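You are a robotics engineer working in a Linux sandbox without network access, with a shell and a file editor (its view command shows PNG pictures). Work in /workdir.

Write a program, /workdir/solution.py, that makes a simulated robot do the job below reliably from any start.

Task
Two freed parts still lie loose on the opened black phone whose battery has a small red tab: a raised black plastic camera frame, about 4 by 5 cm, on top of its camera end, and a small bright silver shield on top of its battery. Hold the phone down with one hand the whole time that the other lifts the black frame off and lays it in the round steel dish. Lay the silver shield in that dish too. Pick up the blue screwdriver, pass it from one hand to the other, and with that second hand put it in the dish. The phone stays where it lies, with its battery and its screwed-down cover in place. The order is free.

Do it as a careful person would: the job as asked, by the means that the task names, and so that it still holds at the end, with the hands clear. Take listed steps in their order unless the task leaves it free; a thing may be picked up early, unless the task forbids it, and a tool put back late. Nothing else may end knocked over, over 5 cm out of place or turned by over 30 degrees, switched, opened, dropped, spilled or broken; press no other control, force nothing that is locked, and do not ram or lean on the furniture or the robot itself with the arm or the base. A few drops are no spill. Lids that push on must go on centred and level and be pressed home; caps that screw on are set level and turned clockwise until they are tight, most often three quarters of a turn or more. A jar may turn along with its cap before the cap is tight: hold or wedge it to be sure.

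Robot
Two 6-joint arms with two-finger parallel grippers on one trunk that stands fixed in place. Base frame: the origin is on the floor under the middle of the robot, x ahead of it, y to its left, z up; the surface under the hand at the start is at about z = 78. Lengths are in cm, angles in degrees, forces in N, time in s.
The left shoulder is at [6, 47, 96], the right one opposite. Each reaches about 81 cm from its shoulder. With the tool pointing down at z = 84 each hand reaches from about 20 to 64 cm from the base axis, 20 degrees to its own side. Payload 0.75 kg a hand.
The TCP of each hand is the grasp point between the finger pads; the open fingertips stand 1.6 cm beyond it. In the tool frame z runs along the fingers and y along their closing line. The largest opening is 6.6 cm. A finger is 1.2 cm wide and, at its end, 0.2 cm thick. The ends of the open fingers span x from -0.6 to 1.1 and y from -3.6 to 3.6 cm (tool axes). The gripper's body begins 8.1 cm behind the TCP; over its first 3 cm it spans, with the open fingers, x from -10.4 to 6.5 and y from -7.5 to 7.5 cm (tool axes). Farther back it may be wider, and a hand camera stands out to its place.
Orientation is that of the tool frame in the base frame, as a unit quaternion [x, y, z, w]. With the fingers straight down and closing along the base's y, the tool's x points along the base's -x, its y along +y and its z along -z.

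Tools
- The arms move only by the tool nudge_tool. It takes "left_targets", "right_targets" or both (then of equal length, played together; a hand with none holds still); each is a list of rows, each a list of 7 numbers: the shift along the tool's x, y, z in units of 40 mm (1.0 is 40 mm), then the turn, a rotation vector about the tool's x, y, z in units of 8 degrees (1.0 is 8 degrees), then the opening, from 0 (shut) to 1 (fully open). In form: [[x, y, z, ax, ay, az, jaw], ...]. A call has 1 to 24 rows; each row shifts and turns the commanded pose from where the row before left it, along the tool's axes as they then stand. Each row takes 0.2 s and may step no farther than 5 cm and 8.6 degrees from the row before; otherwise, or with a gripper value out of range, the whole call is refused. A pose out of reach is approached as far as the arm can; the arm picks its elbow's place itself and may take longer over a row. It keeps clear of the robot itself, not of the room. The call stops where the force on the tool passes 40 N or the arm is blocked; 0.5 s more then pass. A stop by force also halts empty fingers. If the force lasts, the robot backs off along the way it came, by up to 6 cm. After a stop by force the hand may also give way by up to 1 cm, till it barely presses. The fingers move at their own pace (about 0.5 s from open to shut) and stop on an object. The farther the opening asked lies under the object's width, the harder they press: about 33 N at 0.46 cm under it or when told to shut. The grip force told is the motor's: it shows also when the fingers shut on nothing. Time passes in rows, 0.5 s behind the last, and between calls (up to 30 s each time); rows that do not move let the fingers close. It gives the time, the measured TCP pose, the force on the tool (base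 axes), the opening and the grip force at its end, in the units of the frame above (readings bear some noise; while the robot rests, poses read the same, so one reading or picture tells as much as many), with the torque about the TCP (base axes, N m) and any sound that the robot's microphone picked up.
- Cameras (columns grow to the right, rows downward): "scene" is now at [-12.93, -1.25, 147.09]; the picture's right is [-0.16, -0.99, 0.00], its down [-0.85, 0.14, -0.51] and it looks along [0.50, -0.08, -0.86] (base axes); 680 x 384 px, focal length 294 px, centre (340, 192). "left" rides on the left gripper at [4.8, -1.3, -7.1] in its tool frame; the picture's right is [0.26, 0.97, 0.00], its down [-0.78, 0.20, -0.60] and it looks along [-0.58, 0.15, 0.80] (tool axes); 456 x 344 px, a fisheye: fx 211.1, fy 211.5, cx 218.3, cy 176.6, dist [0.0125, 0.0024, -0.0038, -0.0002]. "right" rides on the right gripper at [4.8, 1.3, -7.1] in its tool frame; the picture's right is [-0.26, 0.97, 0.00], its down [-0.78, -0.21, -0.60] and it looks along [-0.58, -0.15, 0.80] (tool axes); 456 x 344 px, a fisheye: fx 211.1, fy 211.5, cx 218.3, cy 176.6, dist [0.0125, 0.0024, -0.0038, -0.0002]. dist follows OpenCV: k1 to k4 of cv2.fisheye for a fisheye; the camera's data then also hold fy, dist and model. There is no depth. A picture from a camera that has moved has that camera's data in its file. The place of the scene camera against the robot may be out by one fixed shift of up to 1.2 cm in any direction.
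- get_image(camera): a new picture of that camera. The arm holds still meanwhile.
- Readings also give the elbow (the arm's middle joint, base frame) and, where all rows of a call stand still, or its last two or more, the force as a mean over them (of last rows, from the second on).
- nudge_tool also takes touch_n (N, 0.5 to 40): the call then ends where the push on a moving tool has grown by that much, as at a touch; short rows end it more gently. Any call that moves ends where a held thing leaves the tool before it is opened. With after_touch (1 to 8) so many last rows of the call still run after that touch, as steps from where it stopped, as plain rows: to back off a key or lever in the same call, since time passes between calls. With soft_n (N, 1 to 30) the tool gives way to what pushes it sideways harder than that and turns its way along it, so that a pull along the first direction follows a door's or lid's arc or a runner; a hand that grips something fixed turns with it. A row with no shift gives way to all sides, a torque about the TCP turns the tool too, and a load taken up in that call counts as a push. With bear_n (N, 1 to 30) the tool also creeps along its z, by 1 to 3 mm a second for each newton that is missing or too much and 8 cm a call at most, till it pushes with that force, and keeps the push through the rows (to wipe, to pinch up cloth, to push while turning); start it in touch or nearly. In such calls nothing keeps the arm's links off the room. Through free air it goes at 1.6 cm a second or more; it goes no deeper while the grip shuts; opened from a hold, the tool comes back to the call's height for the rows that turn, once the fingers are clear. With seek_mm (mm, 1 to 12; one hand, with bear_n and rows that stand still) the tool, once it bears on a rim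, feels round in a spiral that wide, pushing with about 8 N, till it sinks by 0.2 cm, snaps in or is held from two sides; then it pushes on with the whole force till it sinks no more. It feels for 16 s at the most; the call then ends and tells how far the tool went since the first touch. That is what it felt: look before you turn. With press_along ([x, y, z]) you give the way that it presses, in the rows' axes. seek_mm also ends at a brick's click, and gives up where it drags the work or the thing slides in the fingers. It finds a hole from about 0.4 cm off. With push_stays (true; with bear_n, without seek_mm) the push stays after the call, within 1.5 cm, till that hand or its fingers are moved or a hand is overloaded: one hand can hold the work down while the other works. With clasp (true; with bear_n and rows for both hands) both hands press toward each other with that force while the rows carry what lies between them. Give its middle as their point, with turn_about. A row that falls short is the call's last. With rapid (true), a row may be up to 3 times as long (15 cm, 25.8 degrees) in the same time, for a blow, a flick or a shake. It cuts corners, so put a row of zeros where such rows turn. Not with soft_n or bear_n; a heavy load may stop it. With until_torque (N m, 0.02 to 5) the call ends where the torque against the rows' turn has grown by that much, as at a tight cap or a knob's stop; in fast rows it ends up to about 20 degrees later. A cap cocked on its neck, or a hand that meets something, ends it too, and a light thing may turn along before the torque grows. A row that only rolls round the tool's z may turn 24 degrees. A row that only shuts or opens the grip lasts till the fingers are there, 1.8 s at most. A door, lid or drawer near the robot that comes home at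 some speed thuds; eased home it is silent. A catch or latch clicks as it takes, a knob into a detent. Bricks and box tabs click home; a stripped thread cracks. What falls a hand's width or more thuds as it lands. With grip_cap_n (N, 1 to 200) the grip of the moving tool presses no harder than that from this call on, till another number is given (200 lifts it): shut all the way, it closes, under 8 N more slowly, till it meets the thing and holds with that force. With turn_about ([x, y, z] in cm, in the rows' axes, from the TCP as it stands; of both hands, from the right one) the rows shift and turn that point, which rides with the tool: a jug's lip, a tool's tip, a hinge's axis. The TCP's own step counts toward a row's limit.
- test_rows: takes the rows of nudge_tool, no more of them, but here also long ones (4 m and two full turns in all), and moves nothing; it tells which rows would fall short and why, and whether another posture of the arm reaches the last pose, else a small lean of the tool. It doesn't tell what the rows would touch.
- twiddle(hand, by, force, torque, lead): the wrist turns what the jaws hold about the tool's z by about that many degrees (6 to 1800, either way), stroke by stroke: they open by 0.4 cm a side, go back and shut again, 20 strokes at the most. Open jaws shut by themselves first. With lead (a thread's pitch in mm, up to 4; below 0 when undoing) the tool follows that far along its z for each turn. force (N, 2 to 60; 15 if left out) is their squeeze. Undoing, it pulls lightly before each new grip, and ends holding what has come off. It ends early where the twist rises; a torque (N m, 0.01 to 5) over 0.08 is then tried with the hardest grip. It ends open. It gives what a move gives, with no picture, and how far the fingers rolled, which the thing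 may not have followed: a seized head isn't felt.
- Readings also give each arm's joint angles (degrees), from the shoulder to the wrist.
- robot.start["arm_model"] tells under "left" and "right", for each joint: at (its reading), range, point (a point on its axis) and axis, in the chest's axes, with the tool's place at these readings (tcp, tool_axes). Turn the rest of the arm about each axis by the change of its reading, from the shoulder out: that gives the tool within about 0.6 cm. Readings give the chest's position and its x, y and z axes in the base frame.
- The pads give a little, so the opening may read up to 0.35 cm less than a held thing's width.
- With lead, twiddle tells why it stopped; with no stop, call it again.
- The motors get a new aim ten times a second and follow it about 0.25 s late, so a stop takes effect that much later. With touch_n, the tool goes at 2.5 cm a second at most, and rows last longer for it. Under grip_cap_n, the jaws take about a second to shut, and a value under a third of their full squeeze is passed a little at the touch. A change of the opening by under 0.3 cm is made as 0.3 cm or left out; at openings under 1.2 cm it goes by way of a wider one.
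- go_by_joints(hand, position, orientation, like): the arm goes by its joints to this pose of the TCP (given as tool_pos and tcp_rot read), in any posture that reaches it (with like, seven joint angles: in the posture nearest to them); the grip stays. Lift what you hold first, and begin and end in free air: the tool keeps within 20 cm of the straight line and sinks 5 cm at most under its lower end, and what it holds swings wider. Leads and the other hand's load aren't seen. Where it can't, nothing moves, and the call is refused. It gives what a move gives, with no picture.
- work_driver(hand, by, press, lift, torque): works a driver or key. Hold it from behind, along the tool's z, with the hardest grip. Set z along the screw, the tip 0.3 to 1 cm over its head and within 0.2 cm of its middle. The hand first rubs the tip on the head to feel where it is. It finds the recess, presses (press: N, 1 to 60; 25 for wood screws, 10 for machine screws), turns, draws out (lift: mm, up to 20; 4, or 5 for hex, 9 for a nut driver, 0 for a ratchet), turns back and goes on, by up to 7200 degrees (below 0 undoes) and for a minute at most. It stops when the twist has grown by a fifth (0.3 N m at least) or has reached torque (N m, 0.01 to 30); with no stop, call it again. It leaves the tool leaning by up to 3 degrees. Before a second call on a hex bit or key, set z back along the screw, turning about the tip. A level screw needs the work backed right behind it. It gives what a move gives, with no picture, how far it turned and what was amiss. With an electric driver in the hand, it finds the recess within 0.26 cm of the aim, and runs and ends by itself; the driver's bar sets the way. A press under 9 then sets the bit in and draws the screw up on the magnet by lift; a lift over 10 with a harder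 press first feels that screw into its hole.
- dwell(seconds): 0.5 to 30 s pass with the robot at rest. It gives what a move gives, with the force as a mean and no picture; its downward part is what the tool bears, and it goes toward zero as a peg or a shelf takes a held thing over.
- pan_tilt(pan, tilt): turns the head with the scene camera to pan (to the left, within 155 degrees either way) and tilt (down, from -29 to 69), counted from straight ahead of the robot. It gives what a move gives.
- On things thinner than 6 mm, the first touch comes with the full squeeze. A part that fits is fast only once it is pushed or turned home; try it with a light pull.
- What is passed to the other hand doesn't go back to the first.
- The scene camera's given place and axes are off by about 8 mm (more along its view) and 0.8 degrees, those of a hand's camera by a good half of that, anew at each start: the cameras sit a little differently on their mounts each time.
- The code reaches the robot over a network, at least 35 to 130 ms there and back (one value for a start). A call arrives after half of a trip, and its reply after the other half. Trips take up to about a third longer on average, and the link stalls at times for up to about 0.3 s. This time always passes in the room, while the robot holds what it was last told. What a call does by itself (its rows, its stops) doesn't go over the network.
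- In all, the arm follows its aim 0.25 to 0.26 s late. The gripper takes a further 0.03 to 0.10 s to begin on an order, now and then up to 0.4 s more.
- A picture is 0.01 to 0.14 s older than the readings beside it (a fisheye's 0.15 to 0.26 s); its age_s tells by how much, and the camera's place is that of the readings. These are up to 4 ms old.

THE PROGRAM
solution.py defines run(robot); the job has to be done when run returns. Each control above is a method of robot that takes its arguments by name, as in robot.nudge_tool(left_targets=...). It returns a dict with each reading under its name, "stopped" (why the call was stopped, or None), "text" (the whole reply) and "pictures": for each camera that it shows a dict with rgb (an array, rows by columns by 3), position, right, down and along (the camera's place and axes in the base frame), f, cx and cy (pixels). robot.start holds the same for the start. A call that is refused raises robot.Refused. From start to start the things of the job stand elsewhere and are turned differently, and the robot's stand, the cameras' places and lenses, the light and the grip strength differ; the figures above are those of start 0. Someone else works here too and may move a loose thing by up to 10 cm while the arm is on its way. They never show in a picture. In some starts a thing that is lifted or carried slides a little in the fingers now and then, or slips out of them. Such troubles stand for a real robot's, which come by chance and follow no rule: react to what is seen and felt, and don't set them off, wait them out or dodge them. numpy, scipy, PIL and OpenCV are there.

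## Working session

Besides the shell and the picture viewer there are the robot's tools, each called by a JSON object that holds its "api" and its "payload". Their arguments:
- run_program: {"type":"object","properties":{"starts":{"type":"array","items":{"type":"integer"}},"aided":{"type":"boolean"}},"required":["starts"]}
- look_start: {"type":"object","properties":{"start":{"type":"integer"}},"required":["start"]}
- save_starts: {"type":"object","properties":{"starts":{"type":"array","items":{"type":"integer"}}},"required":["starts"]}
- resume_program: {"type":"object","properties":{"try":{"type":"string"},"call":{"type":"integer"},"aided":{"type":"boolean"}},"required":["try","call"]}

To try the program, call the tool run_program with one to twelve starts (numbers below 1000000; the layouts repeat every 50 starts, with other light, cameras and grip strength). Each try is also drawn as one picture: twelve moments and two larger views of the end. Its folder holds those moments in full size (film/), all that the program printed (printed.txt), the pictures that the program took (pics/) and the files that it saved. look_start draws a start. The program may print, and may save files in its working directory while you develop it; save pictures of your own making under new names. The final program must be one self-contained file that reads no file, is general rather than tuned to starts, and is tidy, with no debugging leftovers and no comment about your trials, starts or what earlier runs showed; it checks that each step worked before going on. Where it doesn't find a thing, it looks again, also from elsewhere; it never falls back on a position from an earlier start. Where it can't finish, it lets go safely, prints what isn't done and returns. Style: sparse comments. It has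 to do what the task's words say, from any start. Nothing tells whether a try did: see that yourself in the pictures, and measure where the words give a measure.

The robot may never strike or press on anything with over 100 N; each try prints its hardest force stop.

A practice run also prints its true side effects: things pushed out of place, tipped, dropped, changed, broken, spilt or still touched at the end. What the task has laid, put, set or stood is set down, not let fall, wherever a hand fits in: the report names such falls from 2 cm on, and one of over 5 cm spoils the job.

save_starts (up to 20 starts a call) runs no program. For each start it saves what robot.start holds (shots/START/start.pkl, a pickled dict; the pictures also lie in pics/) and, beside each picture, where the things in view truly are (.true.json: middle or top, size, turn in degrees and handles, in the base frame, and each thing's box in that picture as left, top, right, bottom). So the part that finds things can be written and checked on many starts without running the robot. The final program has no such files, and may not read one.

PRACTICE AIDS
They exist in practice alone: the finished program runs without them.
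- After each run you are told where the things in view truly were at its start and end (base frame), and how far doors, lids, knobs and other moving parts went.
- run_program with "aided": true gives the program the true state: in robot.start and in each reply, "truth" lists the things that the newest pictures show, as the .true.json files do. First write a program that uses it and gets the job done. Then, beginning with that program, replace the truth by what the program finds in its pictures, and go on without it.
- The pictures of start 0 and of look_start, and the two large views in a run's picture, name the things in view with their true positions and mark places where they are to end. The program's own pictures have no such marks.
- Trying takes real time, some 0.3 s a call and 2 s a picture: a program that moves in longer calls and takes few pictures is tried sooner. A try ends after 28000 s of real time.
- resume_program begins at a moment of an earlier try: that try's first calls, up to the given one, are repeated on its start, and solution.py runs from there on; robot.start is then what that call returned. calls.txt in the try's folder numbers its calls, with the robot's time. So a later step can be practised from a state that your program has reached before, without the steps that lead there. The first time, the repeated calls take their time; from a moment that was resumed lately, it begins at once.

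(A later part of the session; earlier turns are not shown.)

View /tmp/m46.png

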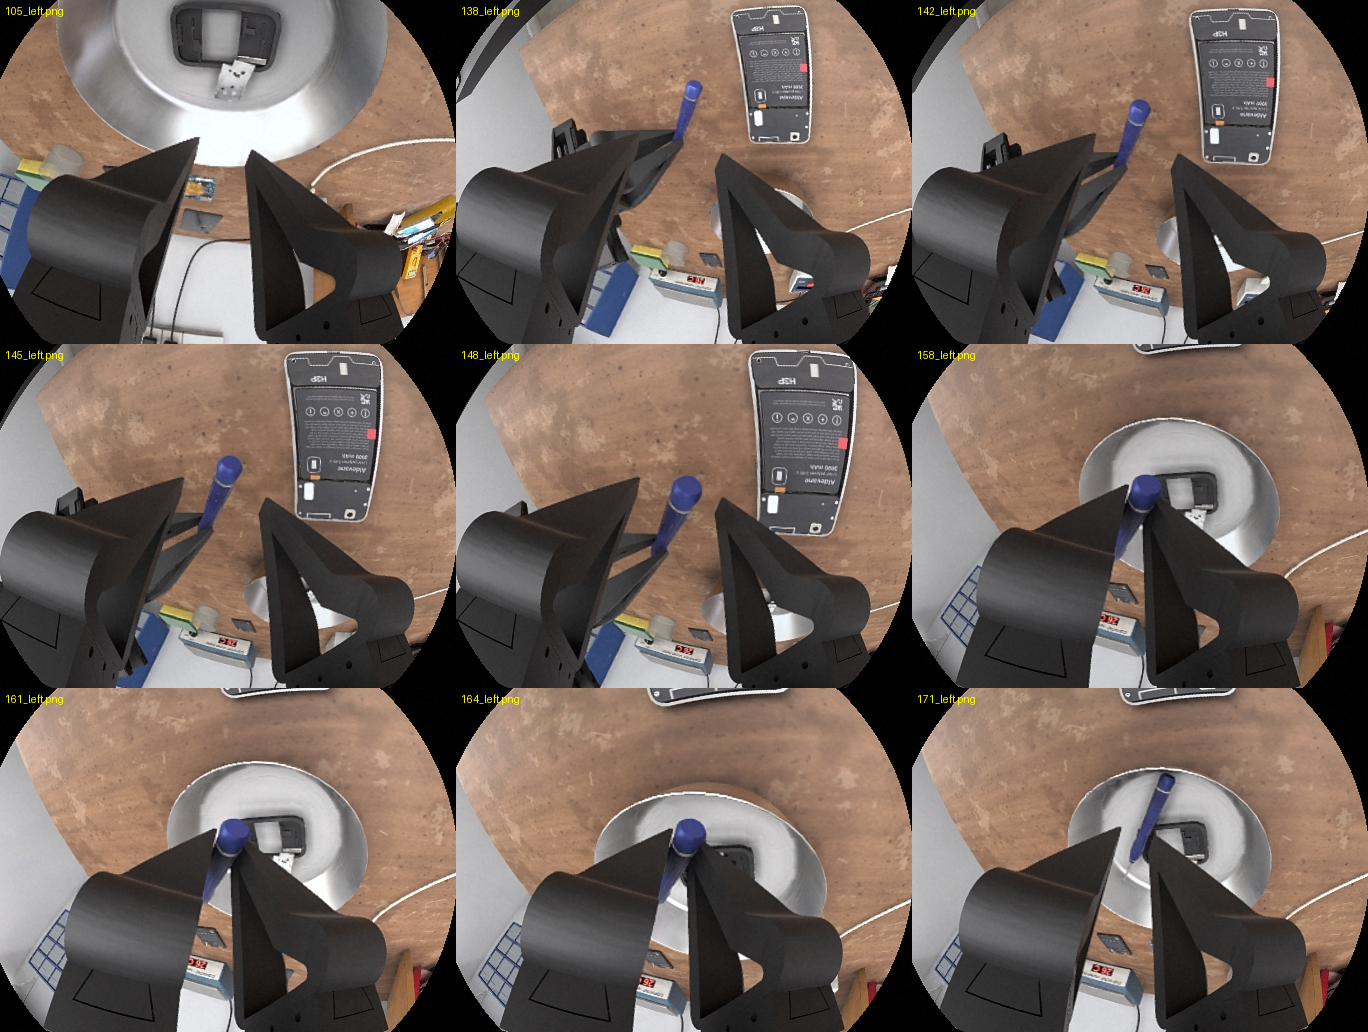

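```bash
cd /workdir; python3 -c "
from PIL import Image
a=Image.open('runs/055_start46/pics/171_left.png').convert('RGB').crop((150,70,370,240)).resize((880,680),Image.LANCZOS)
b=Image.open('runs/055_start46/film/11_238s.png').convert('RGB'); print(b.size)
w,h=b.size
s=w/640
b=b.crop((int(255*s),int(135*s),int(320*s),int(195*s))).resize((736,680),Image.LANCZOS)
W=Image.new('RGB',(1616,680)); W.paste(a,(0,0)); W.paste(b,(880,0)); W.save('/tmp/m46b.png')
"; cmp solution.py runs/055_start46/solution.py && echo same; grep -n "open(\|truth\|pickle\|imwrite\|\.save(" solution.py; grep -c "" solution.py; grep -n "#" solution.py | head -60
```

```text
(640, 400)
same
1548
37:# ---------------------------------------------------------------- geometry
124:# ---------------------------------------------------------------- cameras
240:# ---------------------------------------------------------------- the hand
242:# One finger, shut, in the tool's frame: its outline at the tip, and two convex parts.
251:# Rail, bracket, camera and motor, as spans along the tool's x, y and z.
321:# ---------------------------------------------------------------- the phone
323:# The phone's frame lies in the middle of its top face, with x toward the camera end.
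330:# Brightness, then middle, half sizes and corner radius, in the order of painting.
422:# ---------------------------------------------------------------- the dish
477:# ---------------------------------------------------------------- the loose things
588:    # The handle's radius along its length, the light ring on it, and the end of the shaft.
636:# ---------------------------------------------------------------- the arms
651:        # Each joint stays behind its command by a sag and, along its way, by a friction term.
665:    # ------------------------------------------------------------ where it is
724:    # ------------------------------------------------------------ its joints
800:    # ------------------------------------------------------------ moving
891:# ---------------------------------------------------------------- the bench
942:    # ------------------------------------------------------------ recognising things
981:    # ------------------------------------------------------------ planning
1142:# ---------------------------------------------------------------- the job
1158:    # ------------------------------------------------------------ getting about
1181:    # ------------------------------------------------------------ looking
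1310:    # ------------------------------------------------------------ holding the phone
1338:    # ------------------------------------------------------------ picking up
1417:    # ------------------------------------------------------------ handing over
1448:    # ------------------------------------------------------------ laying down
1493:    # ------------------------------------------------------------ the whole
```

View /tmp/m46b.png

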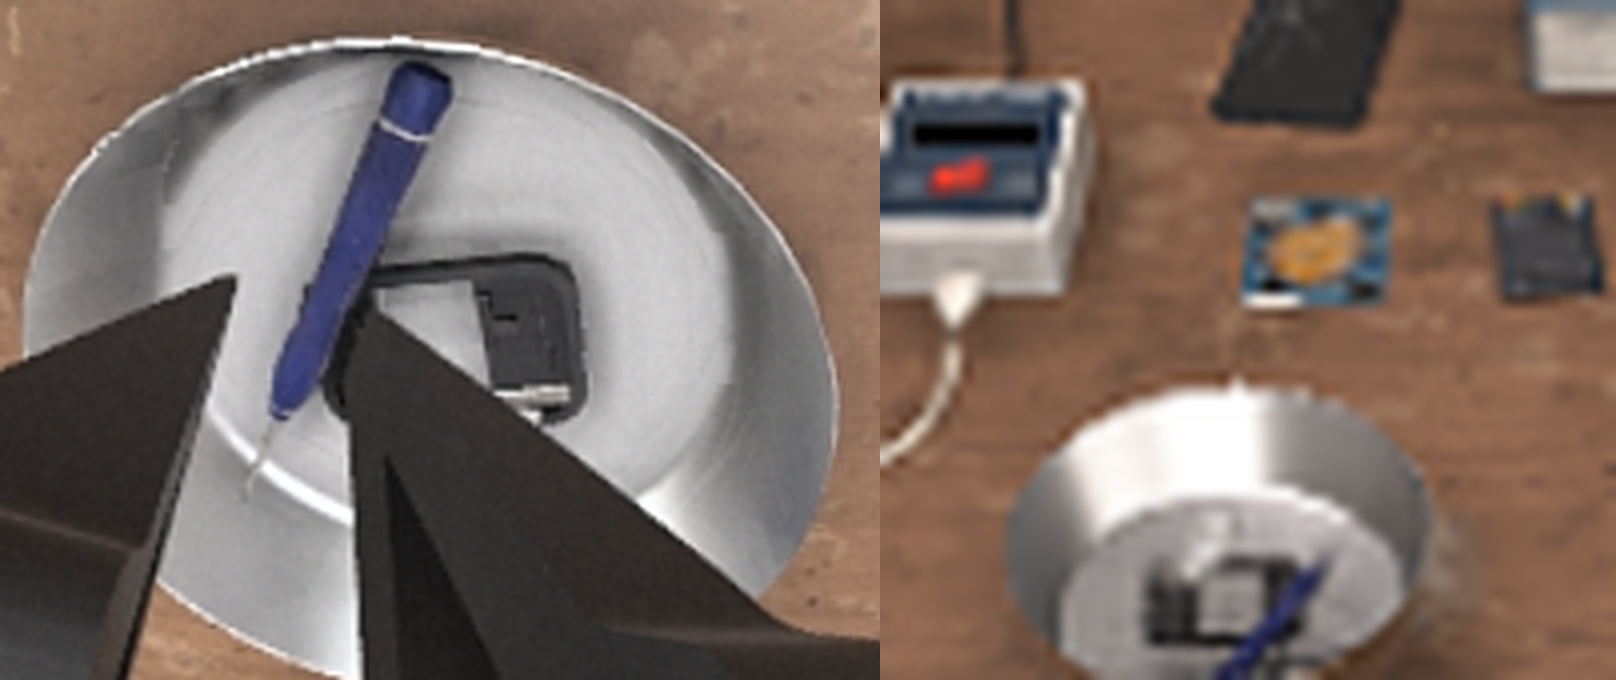

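View /workdir/runs/055_start48/film.png

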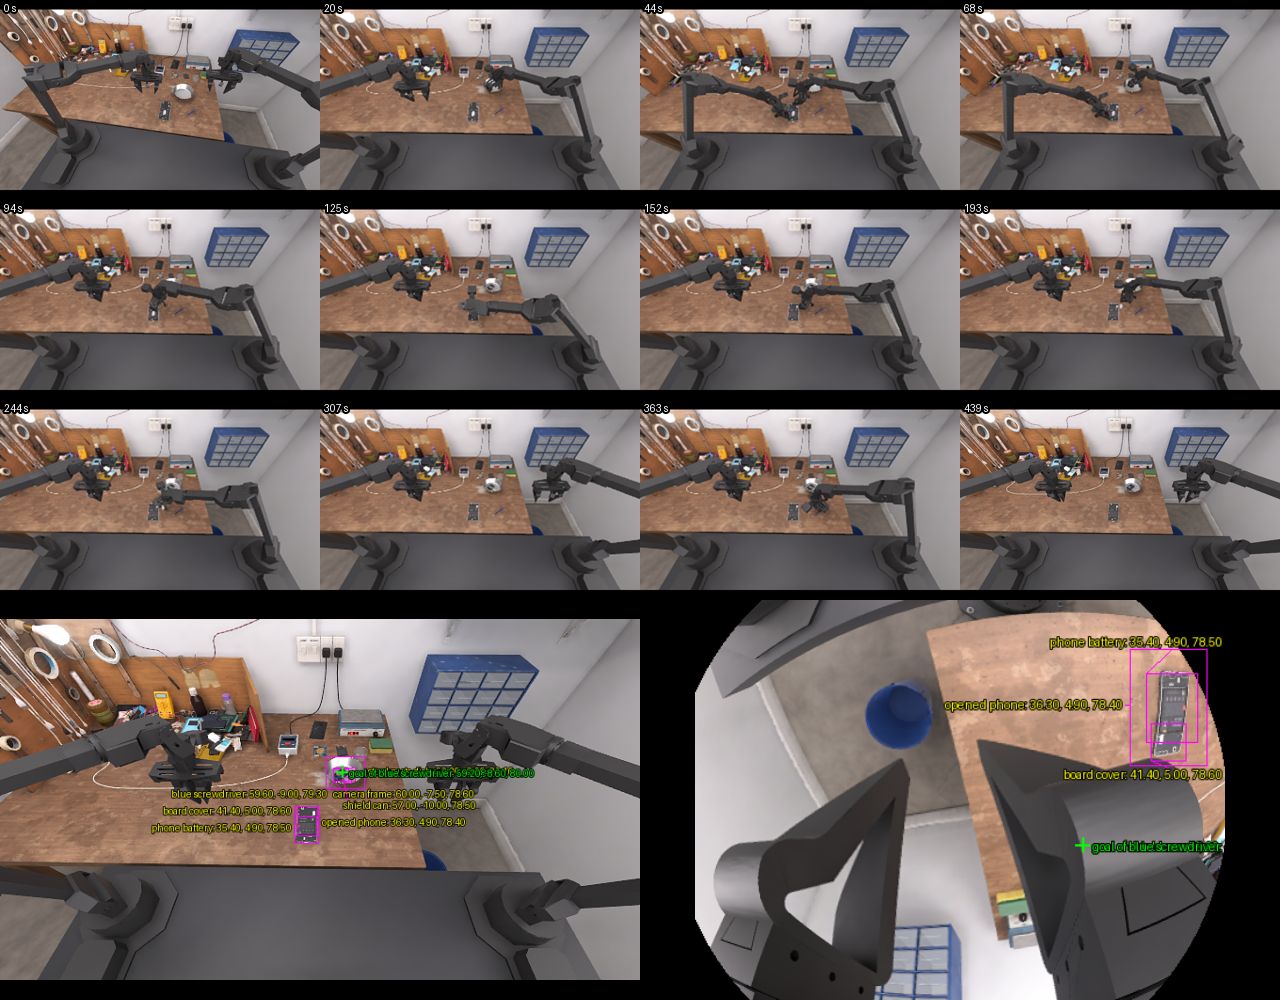

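```bash
cd /workdir; for s in 40 41 42 43 44 45 46 47 48 49; do echo "== $s"; cat runs/055_start$s/printed.txt; tail -1 runs/055_start$s/calls.txt; done; sed -n 1,36p solution.py; sed -n 1142,1548p solution.py
```

```text
== 40
All three things lie in the dish.
163 271.9 s nudge_tool
== 41
All three things lie in the dish.
144 257.6 s nudge_tool
== 42
Trouble: the black frame slipped out of the left hand.
Trouble: the silver shield slipped out of the left hand.
Trouble: the blue screwdriver is no longer where it was.
Trouble: the blue screwdriver slipped out of the right hand.
All three things lie in the dish.
222 395.1 s nudge_tool
== 43
Trouble: the silver shield slipped out of the left hand.
Trouble: the silver shield slipped out of the right hand.
The silver shield has ended up in the dish.
All three things lie in the dish.
191 317.8 s nudge_tool
== 44
Trouble: the silver shield slipped out of the left hand.
The silver shield has ended up in the dish.
All three things lie in the dish.
156 282.0 s nudge_tool
== 45
Trouble: the silver shield slipped out of the right hand.
All three things lie in the dish.
167 288.4 s nudge_tool
== 46
All three things lie in the dish.
144 238.4 s nudge_tool
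== 47
All three things lie in the dish.
143 249.6 s nudge_tool
== 48
Trouble: the silver shield slipped out of the right hand.
Trouble: the silver shield slipped out of the right hand.
Trouble: the silver shield slipped out of the right hand.
Trouble: the silver shield slipped out of the right hand.
Trouble: the silver shield slipped out of the right hand.
The silver shield has ended up in the dish.
Trouble: the blue screwdriver slipped out of the right hand.
All three things lie in the dish.
265 439.3 s nudge_tool
== 49
All three things lie in the dish.
145 245.8 s nudge_tool
"""Clear the loose parts off the opened phone and hand the screwdriver over into the dish.

Lengths are in cm and angles in degrees. Poses are 4 x 4 matrices; the pose of a hand is
that of the middle of its fingertip edge, with the tool's axes.
"""
import collections
import contextlib
import functools
import itertools

import cv2
import numpy as np
from numpy.linalg import inv, norm
from scipy.ndimage import map_coordinates
from scipy.optimize import least_squares, linprog
from scipy.spatial import ConvexHull, KDTree
from scipy.spatial.transform import Rotation

TABLE = 78.0
UP = np.array([0.0, 0.0, 1.0])
FLAT = np.array([1.0, 1.0, 0.0])
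MAX_OPENING = 6.6
TIP = np.array([0.27, 0.0, 1.6])
TIP_HALF_WIDTH = 0.48
LENS_ANGLE = 1.08
WOOD = np.array([0.63, 0.485, 0.39])


class Trouble(Exception):
    """A step did not work out."""


class Unseen(Trouble):
    """A picture does not show what it should."""


# ---------------------------------------------------------------- the job

BENCH_MIDDLE = pose((42, 0, PHONE_TOP))
HOLDING_FORCE = 4
ROUNDS, ATTEMPTS = 2, 7


class Job:
    def __init__(self, robot):
        self.robot = robot
        self.arms = left, right = Arm(robot, 'left'), Arm(robot, 'right')
        left.partner, right.partner = right, left
        self.bench = Bench()
        self.holder = self.taker = None
        self.anchored = False

    # ------------------------------------------------------------ getting about

    def travel(self, arm, target):
        """Back out, then up, across and down, high enough to clear everything."""
        arm.back_out()
        points, other = arm.points(), arm.partner.space()
        for extra in (0, 2, 5, 9, 14):
            over = [max(end, raised(self.bench.carried(arm, end), extra), key=lambda hand: hand[2, 3])
                    for end in (arm.pose, target)]
            way = arm.path(*over, 2)
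            if self.bench.dish is None or all(self.bench.room(step, points, other) > 0.55 for step in way):
                return arm.move(*over, target)
        raise Trouble(f'no free way for the {arm.name} hand')

    def park(self, arm):
        rest = pose((28, 30 * arm.side, 100), hand_axes())
        if gap(arm.pose, rest)[0] > 5:
            self.travel(arm, rest)

    def make_room(self, arm):
        if arm.partner is not self.holder:
            self.park(arm.partner)

    # ------------------------------------------------------------ looking

    def overviews(self):
        for arm in self.arms:
            self.park(arm)
        for pan, tilt in ((0, 50), (-12, 56), (12, 44)):
            self.robot.pan_tilt(pan=pan, tilt=tilt)
            view = View(self.robot.get_image(camera='scene')['pictures']['scene'])
            yield view

    def survey(self):
        bench = self.bench
        for view in self.overviews():
            phone, _ = search_phone(view, BENCH_MIDDLE, 24, range(-180, 180, 6))
            phone, phone_quality = search_phone(view, phone, 1, range(-5, 6))
            dish, dish_quality = search_dish(view, BENCH_MIDDLE[:3, 3], 30)
            if min(phone_quality, dish_quality) > 0.55:
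                bench.phone, bench.dish = phone, dish
                bench.frame.guess, bench.shield.guess = apply(phone, [(*FRAME_SEAT, 0), (*SHIELD_SEAT, 0)])
                return
        raise Trouble('the phone or the dish was not found')

    def survey_driver(self):
        bench = self.bench
        backdrop = functools.partial(bench.backdrop, bench.driver)
        for view in self.overviews():
            score, found = bench.driver.match(view, bench.phone, 30, range(0, 180, 10), 0.25, backdrop)
            if score > 1:
                return found[:3, 3]
        return bench.free_spot()

    def look(self, arm):
        view = arm.look()
        for part in hand_parts(arm.partner.opening):
            hide(view, apply(arm.partner.pose, part), 5)
        return view

    def fix_on_phone(self, arm, view):
        """Correct the arm's pose by the phone's markings, or the phone's if that is not where it was."""
        bench = self.bench
        for reach, yaws in ((4, range(-12, 13, 4)), (12, range(-45, 46, 5))):
            camera, quality = align_phone(view, search_phone(view, bench.phone, reach, yaws)[0])
            hand = camera @ inv(arm.mount)
            if quality > 0.8 and arm.could_be_at(bench.phone @ hand):
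                break
        else:
            return False
        turned = heading((arm.pose @ inv(bench.phone @ hand))[:3, 0])
        if abs(turned) > 12:
            bench.phone = bench.phone @ pose(axes=turn('z', turned))
        offset = (arm.place - apply(bench.phone, hand[:3, 3])) * FLAT
        if not self.anchored or across(offset - arm.slip) > 3.5:
            bench.phone = shifted(bench.phone, offset)
            if not self.anchored and across(offset) < 4.5:
                bench.move_dish(bench.dish + offset)
            self.anchored = True
        arm.correct(bench.phone @ hand)
        return True

    def fix_on_dish(self, arm, view):
        """Correct the arm's height and lean by the dish's rim, and the dish's place by the arm."""
        for reach, least in ((3, 0.55), (14, 0.7)):
            dish, match = search_dish(view, self.bench.dish, reach)
            camera, quality = align_dish(view, dish)
            hand = camera @ inv(arm.mount)
            if min(match, quality) > least and arm.could_be_at(hand) and gap(hand, arm.pose)[1] < 8:
                break
        else:
            return False
        offset = (arm.place - hand[:3, 3]) * FLAT
        self.bench.move_dish(dish + offset)
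        arm.correct(shifted(hand, offset))
        if across(arm.place - self.bench.dish) < RIM_RADIUS:
            arm.sag_at_dish = -arm.slip[2]
        return True

    def observe(self, arm, landmark=None):
        """A picture, with the arm's pose corrected by whatever is near, or None if it lacks a given landmark."""
        view = self.look(arm)
        if arm.load:
            hide(view, apply(arm.pose @ arm.held, arm.load.body), 5)
        if landmark:
            if not landmark(arm, view):
                return None
        else:
            if across(arm.place - self.bench.phone[:3, 3]) < 16 and not self.bench.in_dish(arm.place):
                self.fix_on_phone(arm, view)
                view.camera = arm.pose @ arm.mount
            if across(arm.place - self.bench.dish) < 14:
                self.fix_on_dish(arm, view)
        view.camera = arm.pose @ arm.mount
        return view

    def hover(self, arm, landmark, target):
        """Go to target(), which depends on a landmark, until a look from there confirms it."""
        for _ in range(4):
            self.travel(arm, target())
            if not self.observe(arm, landmark):
                self.travel(arm, shifted(arm.pose, (-5, 0, 8)))
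                self.observe(arm, landmark)
            elif across(target()[:3, 3] - arm.place) < 2.5:
                return
        raise Trouble(f'the {arm.name} hand lost sight of the phone or the dish')

    def visit(self, arm, spot):
        hand = self.bench.viewpoint(arm, spot)
        if hand is not None:
            self.travel(arm, hand)
            return self.observe(arm)

    def find(self, arm, thing):
        """Look where it should be, then round about until it is seen beyond doubt."""
        bench, guess = self.bench, thing.guess
        ring = guess + turn('z', np.arange(0, 360, 90) + 40 * thing.tried[arm]) @ (9, 0, 0)
        spots = [guess, bench.dish, bench.phone[:3, 3], *ring]
        arm.set_jaw(MAX_OPENING)
        thing.pose, sightings = None, []
        for spot in sorted(spots, key=lambda spot: across(spot - guess)):
            view = self.visit(arm, spot)
            if view:
                sightings.append(bench.search(view, thing, spot))
                if sightings[-1].score > thing.sure_score:
                    break
        if not thing.spotted(best_of(sightings)):
            thing.tried[arm] += 1
            if thing is bench.driver:
                thing.guess = None
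            raise Trouble(f'the {thing.name} was not found')

    # ------------------------------------------------------------ holding the phone

    def hold_phone(self, arm):
        bench = self.bench
        hand = bench.holding(arm)
        if hand is None:
            raise Trouble('there is no room to hold the phone')
        hold = inv(bench.phone) @ hand
        arm.set_jaw(MAX_OPENING)
        self.hover(arm, self.fix_on_phone, lambda: raised(bench.phone @ hold, 6))
        arm.exit = arm.pose
        arm.move(raised(bench.phone @ hold, 2.5))
        if not self.observe(arm, self.fix_on_phone) or across(arm.place - apply(bench.phone, hold[:3, 3])) > 2:
            raise Trouble('the phone has moved')
        arm.set_jaw(0, 15)
        arm.settle(raised(bench.phone @ hold, 1.2))
        arm.exit = raised(arm.pose, 2)
        arm.touch_down(bench.phone @ hold)
        arm.keep_pressing(HOLDING_FORCE)
        if gap(arm.pose, bench.phone @ hold)[0] > 0.9:
            raise Trouble('the fingertips are not on the phone')
        self.holder = arm

    def release_phone(self):
        arm, self.holder = self.holder, None
        if arm:
            self.park(arm)

    # ------------------------------------------------------------ picking up

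    def pickers(self, thing):
        """The arms that may pick a thing up, the handier first."""
        def stretch(arm):
            layer = arm.partner if thing is self.bench.driver else arm
            return (0.75 * max(0, across(thing.guess - arm.shoulder) - 50) ** 2
                    + max(0, across(self.bench.dish - layer.shoulder) - 62) ** 2)

        if thing is self.bench.driver and self.taker:
            return [self.taker]
        return sorted(self.arms, key=lambda arm: (thing.tried[arm] // 2, arm is self.holder, stretch(arm)))

    def choose_grasp(self, arm, thing):
        bench = self.bench
        if thing is bench.driver and not self.taker:
            takings = bench.taking(arm.partner)
            return bench.picking(arm, thing, thing.giving_grips, lambda held, _: bench.meeting(arm, held, takings, 2))
        return bench.picking(arm, thing, thing.grips, lambda held, width: bench.laying(arm, thing, held, width + 0.7))

    def fetch(self, thing):
        """Find a thing and pick it up. Gives the arm that holds it, or None if it has fallen into the dish."""
        bench = self.bench
        if thing.guess is None:
            thing.guess = self.survey_driver()
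        for arm in self.pickers(thing):
            self.make_room(arm)
            if arm is self.holder:
                self.release_phone()
            self.find(arm, thing)
            if bench.in_dish(thing.guess) and (self.taker or thing is not bench.driver):
                return None
            if thing is bench.frame and not self.holder:
                self.visit(arm, bench.dish)
                self.hold_phone(arm.partner)
            grasp = self.choose_grasp(arm, thing)
            if grasp:
                self.pick(arm, thing, grasp)
                return arm
            if thing is bench.driver and not self.taker:
                self.bring_within_reach(arm, thing)
        raise Trouble(f'neither hand can take the {thing.name} where it lies')

    def bring_within_reach(self, arm, thing):
        """Move a thing to where the other hand can take it, unless it already can."""
        self.park(arm)
        grasp = self.bench.picking(arm, thing, thing.grips)
        if grasp and not self.choose_grasp(arm.partner, thing):
            self.pick(arm, thing, grasp)
            self.set_down(arm)

    def pick(self, arm, thing, grasp):
        bench = self.bench

        def short_of(distance):
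            return shifted(bench.pinch(thing, grasp)[0], grasp.way_out * distance)

        def look_again(reach, leniency):
            sighting = bench.track(self.observe(arm), thing, thing.pose, reach)
            if not thing.spotted(sighting) and sighting.score < thing.least_score * leniency:
                raise Trouble(f'the {thing.name} is no longer where it was')

        thing.tried[grasp.x, grasp.yaw % 180] += 1
        arm.jaw = grasp.opening
        self.travel(arm, short_of(6))
        look_again(2.5, 1)
        arm.exit = short_of(6)
        arm.move(short_of(2.5), step=1.5)
        look_again(1.2, 0.5)
        arm.settle(short_of(1.3))
        look_again(0.8, 0.3)
        arm.jaw = min(grasp.opening, grasp.width + thing.play)
        arm.settle(short_of(1.1), 0.2)
        arm.touch_down(short_of(0))
        held = inv(arm.pose) @ thing.pose
        arm.grasp(thing, pose(held[:3, 3] * [1, 0, 1], held[:3, :3]), grasp.width)
        arm.exit = shifted(arm.pose, grasp.way_out * 4.6)
        arm.back_out()

    # ------------------------------------------------------------ handing over

    def sight_driver(self, arm, guess, leeway):
        found, quality = self.bench.driver.align(arm.look(), guess, leeway * np.array([1, 1, 1, 5, 5]))
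        if quality < 0.55:
            raise Unseen(f'the {arm.name} hand does not see the screwdriver')
        return found

    def hand_over(self, giver):
        bench, taker = self.bench, giver.partner
        _, driver, grip = bench.meeting(giver, giver.held, bench.taking(taker), 1.3)
        if grip is None:
            self.set_down(giver)
            raise Trouble('the hands cannot meet')
        self.travel(giver, driver @ inv(giver.held))
        driver = giver.pose @ giver.held
        taker.set_jaw(4)
        self.travel(taker, backed(driver @ grip, 7))
        taker.exit = taker.pose
        for distance, leeway in ((4, 1.5), (2, 0.6), (0, 0.3)):
            driver = self.sight_driver(taker, driver, leeway)
            taker.settle(backed(driver @ grip, distance))
        driver = self.sight_driver(taker, driver, 0.3)
        taker.settle(driver @ grip, 0.2)
        taker.grasp(bench.driver, inv(taker.pose) @ driver, 1.0)
        giver.load, giver.exit, taker.exit = None, backed(giver.pose, 5), None
        self.taker = taker
        giver.set_jaw(3)
        self.park(giver)
        return taker

    # ------------------------------------------------------------ laying down

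    def lay(self, arm):
        bench, thing, opening = self.bench, arm.load, arm.width + 0.7

        def plan():
            hand = bench.laying(arm, thing, arm.held, opening)[1]
            if hand is None:
                raise Trouble(f'the {arm.name} hand cannot reach into the dish')
            return hand

        if arm.sag_at_dish is not None:
            arm.slip[2] = -arm.sag_at_dish
        over_dish = shifted(bench.carried(arm, plan()), -bench.dish)
        self.hover(arm, self.fix_on_dish, lambda: shifted(over_dish, bench.dish))
        if thing is bench.driver:
            with contextlib.suppress(Unseen):
                arm.held = inv(arm.pose) @ self.sight_driver(arm, arm.pose @ arm.held, 0.5)
        hand, dish = plan(), bench.dish
        arm.exit = raised(hand, 6)
        arm.move(bench.carried(arm, hand), raised(hand, 2.5), step=1.2)
        if self.observe(arm, self.fix_on_dish) and across(bench.dish - dish) > 1.5:
            raise Trouble('the dish has moved')
        hand = shifted(hand, bench.dish - dish)
        arm.settle(raised(hand, 1.3))
        arm.move(raised(hand, -0.1), step=0.3, free=False)
        released = arm.pose @ arm.held
        arm.let_go()
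        arm.set_jaw(opening)
        arm.exit = raised(arm.pose, 6)
        arm.back_out()
        if not thing.spotted(bench.track(self.observe(arm), thing, released, 2)):
            self.find(arm, thing)
        if not bench.in_dish(thing.guess):
            raise Trouble(f'the {thing.name} is not in the dish')

    def set_down(self, arm):
        """Leave a load on the bare bench."""
        hand = self.bench.leaving(arm)
        self.make_room(arm)
        self.travel(arm, raised(hand, 2))
        arm.move(hand, step=0.3, free=False)
        arm.let_go()
        arm.set_jaw(arm.width + 1.5)

    # ------------------------------------------------------------ the whole

    def deliver(self, thing):
        """One go at getting a thing into the dish from wherever it is now."""
        if self.bench.phone is None:
            self.survey()
        arm = next((arm for arm in self.arms if arm.load is thing), None) or self.fetch(thing)
        if arm is None:
            print(f'The {thing.name} has ended up in the dish.')
        elif thing is self.bench.driver and not self.taker:
            self.lay(self.hand_over(arm))
        else:
            self.lay(arm)
        thing.laid = True

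    def recover(self):
        """Get clear after a setback, and give up a grip that keeps leading to one."""
        self.arms[0].note(self.robot.dwell(seconds=1))
        for arm in self.arms:
            if arm is self.holder:
                arm.keep_pressing(HOLDING_FORCE)
            else:
                arm.back_out()
        for arm in self.arms:
            arm.setbacks += 1
            if arm.load and arm.setbacks > 3:
                self.set_down(arm)

    def tidy_up(self):
        for arm in self.arms:
            if arm.load:
                self.set_down(arm)
        self.release_phone()
        for arm in self.arms:
            self.park(arm)

    def persist(self, step, attempts):
        for attempt in range(attempts):
            try:
                if attempt:
                    self.recover()
                return step()
            except (Trouble, self.robot.Refused, np.linalg.LinAlgError) as trouble:
                print(f'Trouble: {trouble}.')

    def run(self):
        for thing in ROUNDS * self.bench.things:
            if not thing.laid:
                self.persist(functools.partial(self.deliver, thing), ATTEMPTS)
                self.persist(self.tidy_up, 3)
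        left_over = [thing.name for thing in self.bench.things if not thing.laid]
        print('Not in the dish: ' + ', '.join(left_over) if left_over else 'All three things lie in the dish.')


def run(robot):
    Job(robot).run()
```

{"api": "run_program", "payload": {"starts": [1002,1005,1009,1013,1017,1021,1026,1029,1031,1034,1036,1039]}}

```text
start 1002: the program ran to its end; ended at 241 s after 141 calls; force stops 0; side effects: none; picture: runs/056_start1002/film.png
truly, at the start (base frame, cm): opened phone middle [36.0, 0.0, 78.4], turned -90.0 degrees; camera frame middle [40.9, -0.5, 78.9], turned -90.0 degrees; steel parts dish middle [57.2, -5.3, 80.1], turned -56.0 degrees; shield can middle [34.5, 0.0, 78.8], turned -90.0 degrees; blue screwdriver middle [30.7, -21.1, 78.5], turned 146.0 degrees; phone battery middle [35.1, 0.0, 78.5], turned -90.0 degrees; board cover middle [41.1, 0.0, 78.6], turned -90.0 degrees; usb plug middle [71.1, 10.0, 79.1], turned -90.0 degrees
truly, at the end (base frame, cm): opened phone middle [36.0, -0.1, 78.4], turned -90.0 degrees; camera frame middle [56.8, -5.3, 78.6], turned -130.0 degrees; steel parts dish middle [57.0, -5.2, 80.1], turned -56.0 degrees; shield can middle [54.5, -7.7, 78.7], turned -41.0 degrees; blue screwdriver middle [57.5, -5.3, 79.3], turned 45.0 degrees; phone battery middle [35.1, -0.1, 78.5], turned -90.0 degrees; board cover middle [41.1, 0.0, 78.6], turned -90.0 degrees
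truly, parts that move: charger switch turns from -9 (shut) to 9 (open) degrees: -9 at the start, -9 to -9 on the way, -9 at the end; phone power button slides from 0 (shut) to 1 (open) mm: -0 at the start, -0 to -0 on the way, -0 at the end; heater knob turns from 0 (shut) to 120 (open) degrees: 0 at the start, 0 to 0 on the way, 0 at the end
All three things lie in the dish.

start 1005: the program ran to its end; ended at 245 s after 148 calls; force stops 0; side effects: none; picture: runs/056_start1005/film.png
truly, at the start (base frame, cm): opened phone middle [36.0, 5.0, 78.4], turned -90.0 degrees; camera frame middle [40.9, 4.5, 78.9], turned -90.0 degrees; steel parts dish middle [57.2, 5.4, 80.1], turned -105.0 degrees; shield can middle [34.5, 5.0, 78.8], turned -90.0 degrees; blue screwdriver middle [44.7, -8.2, 78.5], turned 11.0 degrees; phone battery middle [35.1, 5.0, 78.5], turned -90.0 degrees; board cover middle [41.1, 5.0, 78.6], turned -90.0 degrees
truly, at the end (base frame, cm): opened phone middle [36.2, 4.6, 78.4], turned -89.0 degrees; camera frame middle [56.8, 5.1, 78.6], turned -51.0 degrees; steel parts dish middle [56.9, 5.3, 80.1], turned -106.0 degrees; shield can middle [54.7, 7.8, 78.7], turned -141.0 degrees; blue screwdriver middle [56.2, 4.5, 79.3], turned -32.0 degrees; phone battery middle [35.3, 4.6, 78.5], turned -89.0 degrees; board cover middle [41.3, 4.7, 78.6], turned -89.0 degrees; phone screw middle [42.9, 1.7, 78.6], turned -89.0 degrees
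truly, parts that move: charger switch turns from -9 (shut) to 9 (open) degrees: -9 at the start, -9 to -9 on the way, -9 at the end; phone power button slides from 0 (shut) to 1 (open) mm: -0 at the start, -0 to -0 on the way, -0 at the end
All three things lie in the dish.

start 1009: the program ran to its end; ended at 281 s after 168 calls; force stops 0; side effects: none; picture: runs/056_start1009/film.png
truly, at the start (base frame, cm): opened phone middle [36.0, 5.0, 78.4], turned -90.0 degrees; camera frame middle [40.9, 4.5, 78.9], turned -90.0 degrees; steel parts dish middle [55.9, 2.1, 80.1], turned -39.0 degrees; shield can middle [34.5, 5.0, 78.8], turned -90.0 degrees; blue screwdriver middle [34.7, -10.1, 78.5], turned -93.0 degrees; phone battery middle [35.1, 5.0, 78.5], turned -90.0 degrees; board cover middle [41.1, 5.0, 78.6], turned -90.0 degrees; small plastic cup middle [70.5, -16.0, 80.0], turned -90.0 degrees
truly, at the end (base frame, cm): opened phone middle [36.2, 4.7, 78.4], turned -89.0 degrees; camera frame middle [55.2, 3.2, 78.6], turned -54.0 degrees; steel parts dish middle [55.7, 2.2, 80.1], turned -39.0 degrees; shield can middle [55.3, -0.8, 78.9], turned -135.0 degrees; blue screwdriver middle [54.6, 0.5, 79.5], turned -121.0 degrees; phone battery middle [35.3, 4.7, 78.5], turned -89.0 degrees; board cover middle [41.3, 4.8, 78.6], turned -89.0 degrees; phone screw middle [42.9, 1.7, 78.6], turned -89.0 degrees
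truly, parts that move: charger switch turns from -9 (shut) to 9 (open) degrees: -9 at the start, -9 to -9 on the way, -9 at the end; phone power button slides from 0 (shut) to 1 (open) mm: -0 at the start, -0 to -0 on the way, -0 at the end; heater knob turns from 0 (shut) to 120 (open) degrees: 0 at the start, 0 to 0 on the way, 0 at the end
All three things lie in the dish.

start 1013: the program ran to its end; ended at 265 s after 145 calls; force stops 0; side effects: none; picture: runs/056_start1013/film.png
truly, at the start (base frame, cm): opened phone middle [36.0, 5.0, 78.4], turned -90.0 degrees; camera frame middle [40.9, 4.5, 78.9], turned -90.0 degrees; steel parts dish middle [55.7, 0.4, 80.1], turned 135.0 degrees; shield can middle [34.5, 5.0, 78.8], turned -90.0 degrees; blue screwdriver middle [35.5, -5.3, 78.5], turned -71.0 degrees; phone battery middle [35.1, 5.0, 78.5], turned -90.0 degrees; board cover middle [41.1, 5.0, 78.6], turned -90.0 degrees; small plastic cup middle [70.5, -16.0, 80.0], turned -90.0 degrees; usb plug middle [71.1, 15.0, 79.1], turned -90.0 degrees
truly, at the end (base frame, cm): opened phone middle [36.2, 4.9, 78.4], turned -89.0 degrees; camera frame middle [54.9, 1.2, 78.6], turned -55.0 degrees; steel parts dish middle [55.6, 0.4, 80.1], turned 134.0 degrees; shield can middle [56.8, 0.3, 78.9], turned -125.0 degrees; blue screwdriver middle [55.1, 0.7, 79.4], turned 127.0 degrees; phone battery middle [35.3, 4.9, 78.5], turned -89.0 degrees; board cover middle [41.3, 4.9, 78.6], turned -89.0 degrees; phone screw middle [42.8, 1.8, 78.6], turned -89.0 degrees
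truly, parts that move: charger switch turns from -9 (shut) to 9 (open) degrees: -9 at the start, -9 to -9 on the way, -9 at the end; heater knob turns from 0 (shut) to 120 (open) degrees: 0 at the start, 0 to 0 on the way, 0 at the end; phone power button slides from 0 (shut) to 1 (open) mm: -0 at the start, -0 to -0 on the way, -0 at the end
All three things lie in the dish.

start 1017: the program ran to its end; ended at 253 s after 146 calls; force stops 0; side effects: none; picture: runs/056_start1017/film.png
truly, at the start (base frame, cm): opened phone middle [36.0, 5.0, 78.4], turned -90.0 degrees; camera frame middle [40.9, 4.5, 78.9], turned -90.0 degrees; steel parts dish middle [57.4, 4.3, 80.1], turned -70.0 degrees; shield can middle [34.5, 5.0, 78.8], turned -90.0 degrees; blue screwdriver middle [26.6, -3.9, 78.5], turned 106.0 degrees; phone battery middle [35.1, 5.0, 78.5], turned -90.0 degrees; board cover middle [41.1, 5.0, 78.6], turned -90.0 degrees; usb plug middle [71.1, 15.0, 79.1], turned -90.0 degrees; small plastic cup middle [70.5, -16.0, 80.0], turned -90.0 degrees; charger switch middle [74.8, 15.0, 82.0], turned to -9.0 degrees (shut -9.0, open 9.0)
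truly, at the end (base frame, cm): opened phone middle [36.2, 5.2, 78.4], turned -91.0 degrees; camera frame middle [56.7, 5.1, 78.6], turned -50.0 degrees; steel parts dish middle [57.3, 4.5, 80.1], turned -71.0 degrees; shield can middle [59.8, 5.6, 78.9], turned -122.0 degrees; blue screwdriver middle [57.6, 4.4, 79.3], turned -47.0 degrees; phone battery middle [35.3, 5.2, 78.5], turned -91.0 degrees; board cover middle [41.3, 5.1, 78.6], turned -91.0 degrees; phone screw middle [39.7, 2.0, 78.6], turned -91.0 degrees; phone screw middle [42.7, 2.0, 78.6], turned -91.0 degrees
truly, parts that move: charger switch turns from -9 (shut) to 9 (open) degrees: -9 at the start, -9 to -9 on the way, -9 at the end; phone power button slides from 0 (shut) to 1 (open) mm: -0 at the start, -0 to -0 on the way, -0 at the end; heater knob turns from 0 (shut) to 120 (open) degrees: 0 at the start, 0 to 0 on the way, 0 at the end
All three things lie in the dish.

start 1021: the program ran to its end; ended at 251 s after 145 calls; force stops 0; side effects: none; picture: runs/056_start1021/film.png
truly, at the start (base frame, cm): opened phone middle [36.0, 5.0, 78.4], turned -90.0 degrees; camera frame middle [40.9, 4.5, 78.9], turned -90.0 degrees; steel parts dish middle [55.3, -6.8, 80.1], turned -36.0 degrees; shield can middle [34.5, 5.0, 78.8], turned -90.0 degrees; blue screwdriver middle [36.7, -2.9, 78.5], turned 68.0 degrees; phone battery middle [35.1, 5.0, 78.5], turned -90.0 degrees; board cover middle [41.1, 5.0, 78.6], turned -90.0 degrees; small plastic cup middle [70.5, -16.0, 80.0], turned -90.0 degrees; usb plug middle [71.1, 15.0, 79.1], turned -90.0 degrees
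truly, at the end (base frame, cm): opened phone middle [36.2, 4.8, 78.4], turned -90.0 degrees; camera frame middle [58.7, -1.4, 78.6], turned -43.0 degrees; steel parts dish middle [59.0, -1.6, 80.1], turned -29.0 degrees; blue screwdriver middle [59.1, -2.4, 79.3], turned -158.0 degrees; phone battery middle [35.3, 4.8, 78.5], turned -90.0 degrees; board cover middle [41.3, 4.7, 78.6], turned -90.0 degrees; phone power button middle [37.4, 1.1, 78.4], slid to -0.0 (shut 0.0, open 0.1)
truly, parts that move: charger switch turns from -9 (shut) to 9 (open) degrees: -9 at the start, -9 to -9 on the way, -9 at the end; heater knob turns from 0 (shut) to 120 (open) degrees: 0 at the start, 0 to 0 on the way, 0 at the end; phone power button slides from 0 (shut) to 1 (open) mm: -0 at the start, -0 to -0 on the way, -0 at the end
All three things lie in the dish.

start 1026: the program ran to its end; ended at 237 s after 140 calls; force stops 1, the hardest at 40 N; side effects: none; picture: runs/056_start1026/film.png
truly, at the start (base frame, cm): opened phone middle [36.0, 5.0, 78.4], turned -90.0 degrees; camera frame middle [40.9, 4.5, 78.9], turned -90.0 degrees; steel parts dish middle [54.4, -0.2, 80.1], turned -97.0 degrees; shield can middle [34.5, 5.0, 78.8], turned -90.0 degrees; blue screwdriver middle [26.3, -19.7, 78.5], turned 30.0 degrees; phone battery middle [35.1, 5.0, 78.5], turned -90.0 degrees; board cover middle [41.1, 5.0, 78.6], turned -90.0 degrees; small plastic cup middle [70.5, -16.0, 80.0], turned -90.0 degrees
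truly, at the end (base frame, cm): opened phone middle [36.1, 4.7, 78.4], turned -89.0 degrees; camera frame middle [53.5, 0.6, 78.6], turned -55.0 degrees; steel parts dish middle [54.2, 0.0, 80.1], turned -97.0 degrees; shield can middle [57.2, 1.5, 78.7], turned -125.0 degrees; blue screwdriver middle [53.9, 0.6, 79.3], turned -42.0 degrees; phone battery middle [35.2, 4.7, 78.5], turned -89.0 degrees; board cover middle [41.2, 4.8, 78.6], turned -89.0 degrees; phone screw middle [42.8, 1.7, 78.6], turned -89.0 degrees
truly, parts that move: heater knob turns from 0 (shut) to 120 (open) degrees: 0 at the start, 0 to 0 on the way, 0 at the end; charger switch turns from -9 (shut) to 9 (open) degrees: -9 at the start, -9 to -9 on the way, -9 at the end; phone power button slides from 0 (shut) to 1 (open) mm: -0 at the start, -0 to -0 on the way, -0 at the end
All three things lie in the dish.

start 1029: the program ran to its end; ended at 244 s after 146 calls; force stops 0; side effects: none; picture: runs/056_start1029/film.png
truly, at the start (base frame, cm): opened phone middle [36.0, 15.0, 78.4], turned -90.0 degrees; camera frame middle [40.9, 14.5, 78.9], turned -90.0 degrees; steel parts dish middle [60.9, 9.2, 80.1], turned -29.0 degrees; shield can middle [34.5, 15.0, 78.8], turned -90.0 degrees; blue screwdriver middle [24.1, 2.8, 78.5], turned 7.0 degrees; phone battery middle [35.1, 15.0, 78.5], turned -90.0 degrees; board cover middle [41.1, 15.0, 78.6], turned -90.0 degrees; small plastic cup middle [70.5, -6.0, 80.0], turned -90.0 degrees
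truly, at the end (base frame, cm): opened phone middle [36.1, 15.0, 78.4], turned -91.0 degrees; camera frame middle [59.5, 10.5, 78.6], turned 45.0 degrees; steel parts dish middle [60.8, 9.4, 80.1], turned -28.0 degrees; shield can middle [61.2, 8.8, 78.9], turned -122.0 degrees; blue screwdriver middle [63.3, 10.1, 78.9], turned 18.0 degrees; phone battery middle [35.2, 15.0, 78.5], turned -91.0 degrees; board cover middle [41.2, 15.0, 78.6], turned -91.0 degrees
truly, parts that move: charger switch turns from -9 (shut) to 9 (open) degrees: -9 at the start, -9 to -9 on the way, -9 at the end; heater knob turns from 0 (shut) to 120 (open) degrees: 0 at the start, 0 to 0 on the way, 0 at the end; phone power button slides from 0 (shut) to 1 (open) mm: -0 at the start, -0 to -0 on the way, -0 at the end
All three things lie in the dish.

start 1031: the program ran to its end; ended at 243 s after 143 calls; force stops 0; side effects: none; picture: runs/056_start1031/film.png
truly, at the start (base frame, cm): opened phone middle [36.0, 0.0, 78.4], turned -90.0 degrees; camera frame middle [40.9, -0.5, 78.9], turned -90.0 degrees; steel parts dish middle [57.6, -5.9, 80.1], turned -30.0 degrees; shield can middle [34.5, 0.0, 78.8], turned -90.0 degrees; blue screwdriver middle [43.4, -19.3, 78.5], turned 2.0 degrees; phone battery middle [35.1, 0.0, 78.5], turned -90.0 degrees; board cover middle [41.1, 0.0, 78.6], turned -90.0 degrees; usb plug middle [71.1, 10.0, 79.1], turned -90.0 degrees; charger switch middle [74.8, 10.0, 82.0], turned to -9.0 degrees (shut -9.0, open 9.0)
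truly, at the end (base frame, cm): opened phone middle [36.1, 0.1, 78.4], turned -90.0 degrees; camera frame middle [57.0, -5.8, 78.6], turned -122.0 degrees; steel parts dish middle [57.3, -5.6, 80.1], turned -29.0 degrees; shield can middle [53.5, -6.4, 78.8], turned -61.0 degrees; blue screwdriver middle [57.5, -5.8, 79.3], turned 44.0 degrees; phone battery middle [35.2, 0.1, 78.5], turned -90.0 degrees; board cover middle [41.2, 0.0, 78.6], turned -90.0 degrees; charging cable middle [58.6, 55.7, 78.2]
truly, parts that move: charger switch turns from -9 (shut) to 9 (open) degrees: -9 at the start, -9 to -9 on the way, -9 at the end; phone power button slides from 0 (shut) to 1 (open) mm: -0 at the start, -0 to -0 on the way, -0 at the end; heater knob turns from 0 (shut) to 120 (open) degrees: 0 at the start, 0 to 0 on the way, 0 at the end
All three things lie in the dish.

start 1034: the program ran to its end; ended at 275 s after 164 calls; force stops 0; side effects: none; picture: runs/056_start1034/film.png
truly, at the start (base frame, cm): opened phone middle [36.0, 0.0, 78.4], turned -90.0 degrees; camera frame middle [40.9, -0.5, 78.9], turned -90.0 degrees; steel parts dish middle [58.9, -4.7, 80.1], turned 48.0 degrees; shield can middle [34.5, 0.0, 78.8], turned -90.0 degrees; blue screwdriver middle [26.9, -11.9, 78.5], turned -177.0 degrees; phone battery middle [35.1, 0.0, 78.5], turned -90.0 degrees; board cover middle [41.1, 0.0, 78.6], turned -90.0 degrees; usb plug middle [71.1, 10.0, 79.1], turned -90.0 degrees
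truly, at the end (base frame, cm): opened phone middle [36.2, -0.3, 78.4], turned -89.0 degrees; camera frame middle [58.3, -4.8, 78.6], turned -132.0 degrees; steel parts dish middle [58.6, -4.5, 80.1], turned 46.0 degrees; shield can middle [56.7, -6.5, 78.8], turned -41.0 degrees; blue screwdriver middle [58.8, -4.6, 79.3], turned 45.0 degrees; phone battery middle [35.3, -0.3, 78.5], turned -89.0 degrees; board cover middle [41.3, -0.2, 78.6], turned -89.0 degrees
truly, parts that move: charger switch turns from -9 (shut) to 9 (open) degrees: -9 at the start, -9 to -9 on the way, -9 at the end; phone power button slides from 0 (shut) to 1 (open) mm: -0 at the start, -0 to -0 on the way, -0 at the end; heater knob turns from 0 (shut) to 120 (open) degrees: 0 at the start, 0 to 0 on the way, 0 at the end
Trouble: the silver shield slipped out of the right hand.
All three things lie in the dish.

start 1036: the program ran to its end; ended at 244 s after 142 calls; force stops 0; side effects: none; picture: runs/056_start1036/film.png
truly, at the start (base frame, cm): opened phone middle [36.0, 5.0, 78.4], turned -90.0 degrees; camera frame middle [40.9, 4.5, 78.9], turned -90.0 degrees; steel parts dish middle [60.6, 2.5, 80.1], turned -18.0 degrees; shield can middle [34.5, 5.0, 78.8], turned -90.0 degrees; blue screwdriver middle [41.3, -8.0, 78.5], turned 52.0 degrees; phone battery middle [35.1, 5.0, 78.5], turned -90.0 degrees; board cover middle [41.1, 5.0, 78.6], turned -90.0 degrees; usb plug middle [71.1, 15.0, 79.1], turned -90.0 degrees
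truly, at the end (base frame, cm): opened phone middle [36.1, 5.0, 78.4], turned -90.0 degrees; camera frame middle [55.5, -5.4, 78.6], turned -44.0 degrees; steel parts dish middle [55.7, -5.7, 80.1], turned -18.0 degrees; shield can middle [58.1, -7.8, 78.7], turned -69.0 degrees; blue screwdriver middle [56.3, -5.3, 79.3], turned 45.0 degrees; phone battery middle [35.2, 5.0, 78.5], turned -90.0 degrees; board cover middle [41.2, 5.0, 78.6], turned -90.0 degrees
truly, parts that move: charger switch turns from -9 (shut) to 9 (open) degrees: -9 at the start, -9 to -9 on the way, -9 at the end; heater knob turns from 0 (shut) to 120 (open) degrees: 0 at the start, 0 to 0 on the way, 0 at the end; phone power button slides from 0 (shut) to 1 (open) mm: -0 at the start, -0 to -0 on the way, -0 at the end
All three things lie in the dish.

start 1039: the program ran to its end; ended at 246 s after 145 calls; force stops 0; side effects: none; picture: runs/056_start1039/film.png
truly, at the start (base frame, cm): opened phone middle [36.0, 5.0, 78.4], turned -90.0 degrees; camera frame middle [40.9, 4.5, 78.9], turned -90.0 degrees; steel parts dish middle [56.2, -3.8, 80.1], turned -164.0 degrees; shield can middle [34.5, 5.0, 78.8], turned -90.0 degrees; blue screwdriver middle [26.3, -3.2, 78.5], turned -114.0 degrees; phone battery middle [35.1, 5.0, 78.5], turned -90.0 degrees; board cover middle [41.1, 5.0, 78.6], turned -90.0 degrees; usb plug middle [71.1, 15.0, 79.1], turned -90.0 degrees
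truly, at the end (base frame, cm): opened phone middle [36.1, 4.9, 78.4], turned -90.0 degrees; camera frame middle [55.5, -4.5, 78.6], turned -119.0 degrees; steel parts dish middle [55.9, -4.0, 80.1], turned -165.0 degrees; blue screwdriver middle [55.6, -4.1, 79.2], turned -161.0 degrees; phone battery middle [35.2, 4.9, 78.5], turned -90.0 degrees; board cover middle [41.2, 5.0, 78.6], turned -90.0 degrees; phone power button middle [37.3, 1.2, 78.4], slid to -0.0 (shut 0.0, open 0.1)
truly, parts that move: charger switch turns from -9 (shut) to 9 (open) degrees: -9 at the start, -9 to -9 on the way, -9 at the end; phone power button slides from 0 (shut) to 1 (open) mm: -0 at the start, -0 to -0 on the way, -0 at the end; heater knob turns from 0 (shut) to 120 (open) degrees: 0 at the start, 0 to 0 on the way, 0 at the end
All three things lie in the dish.
```

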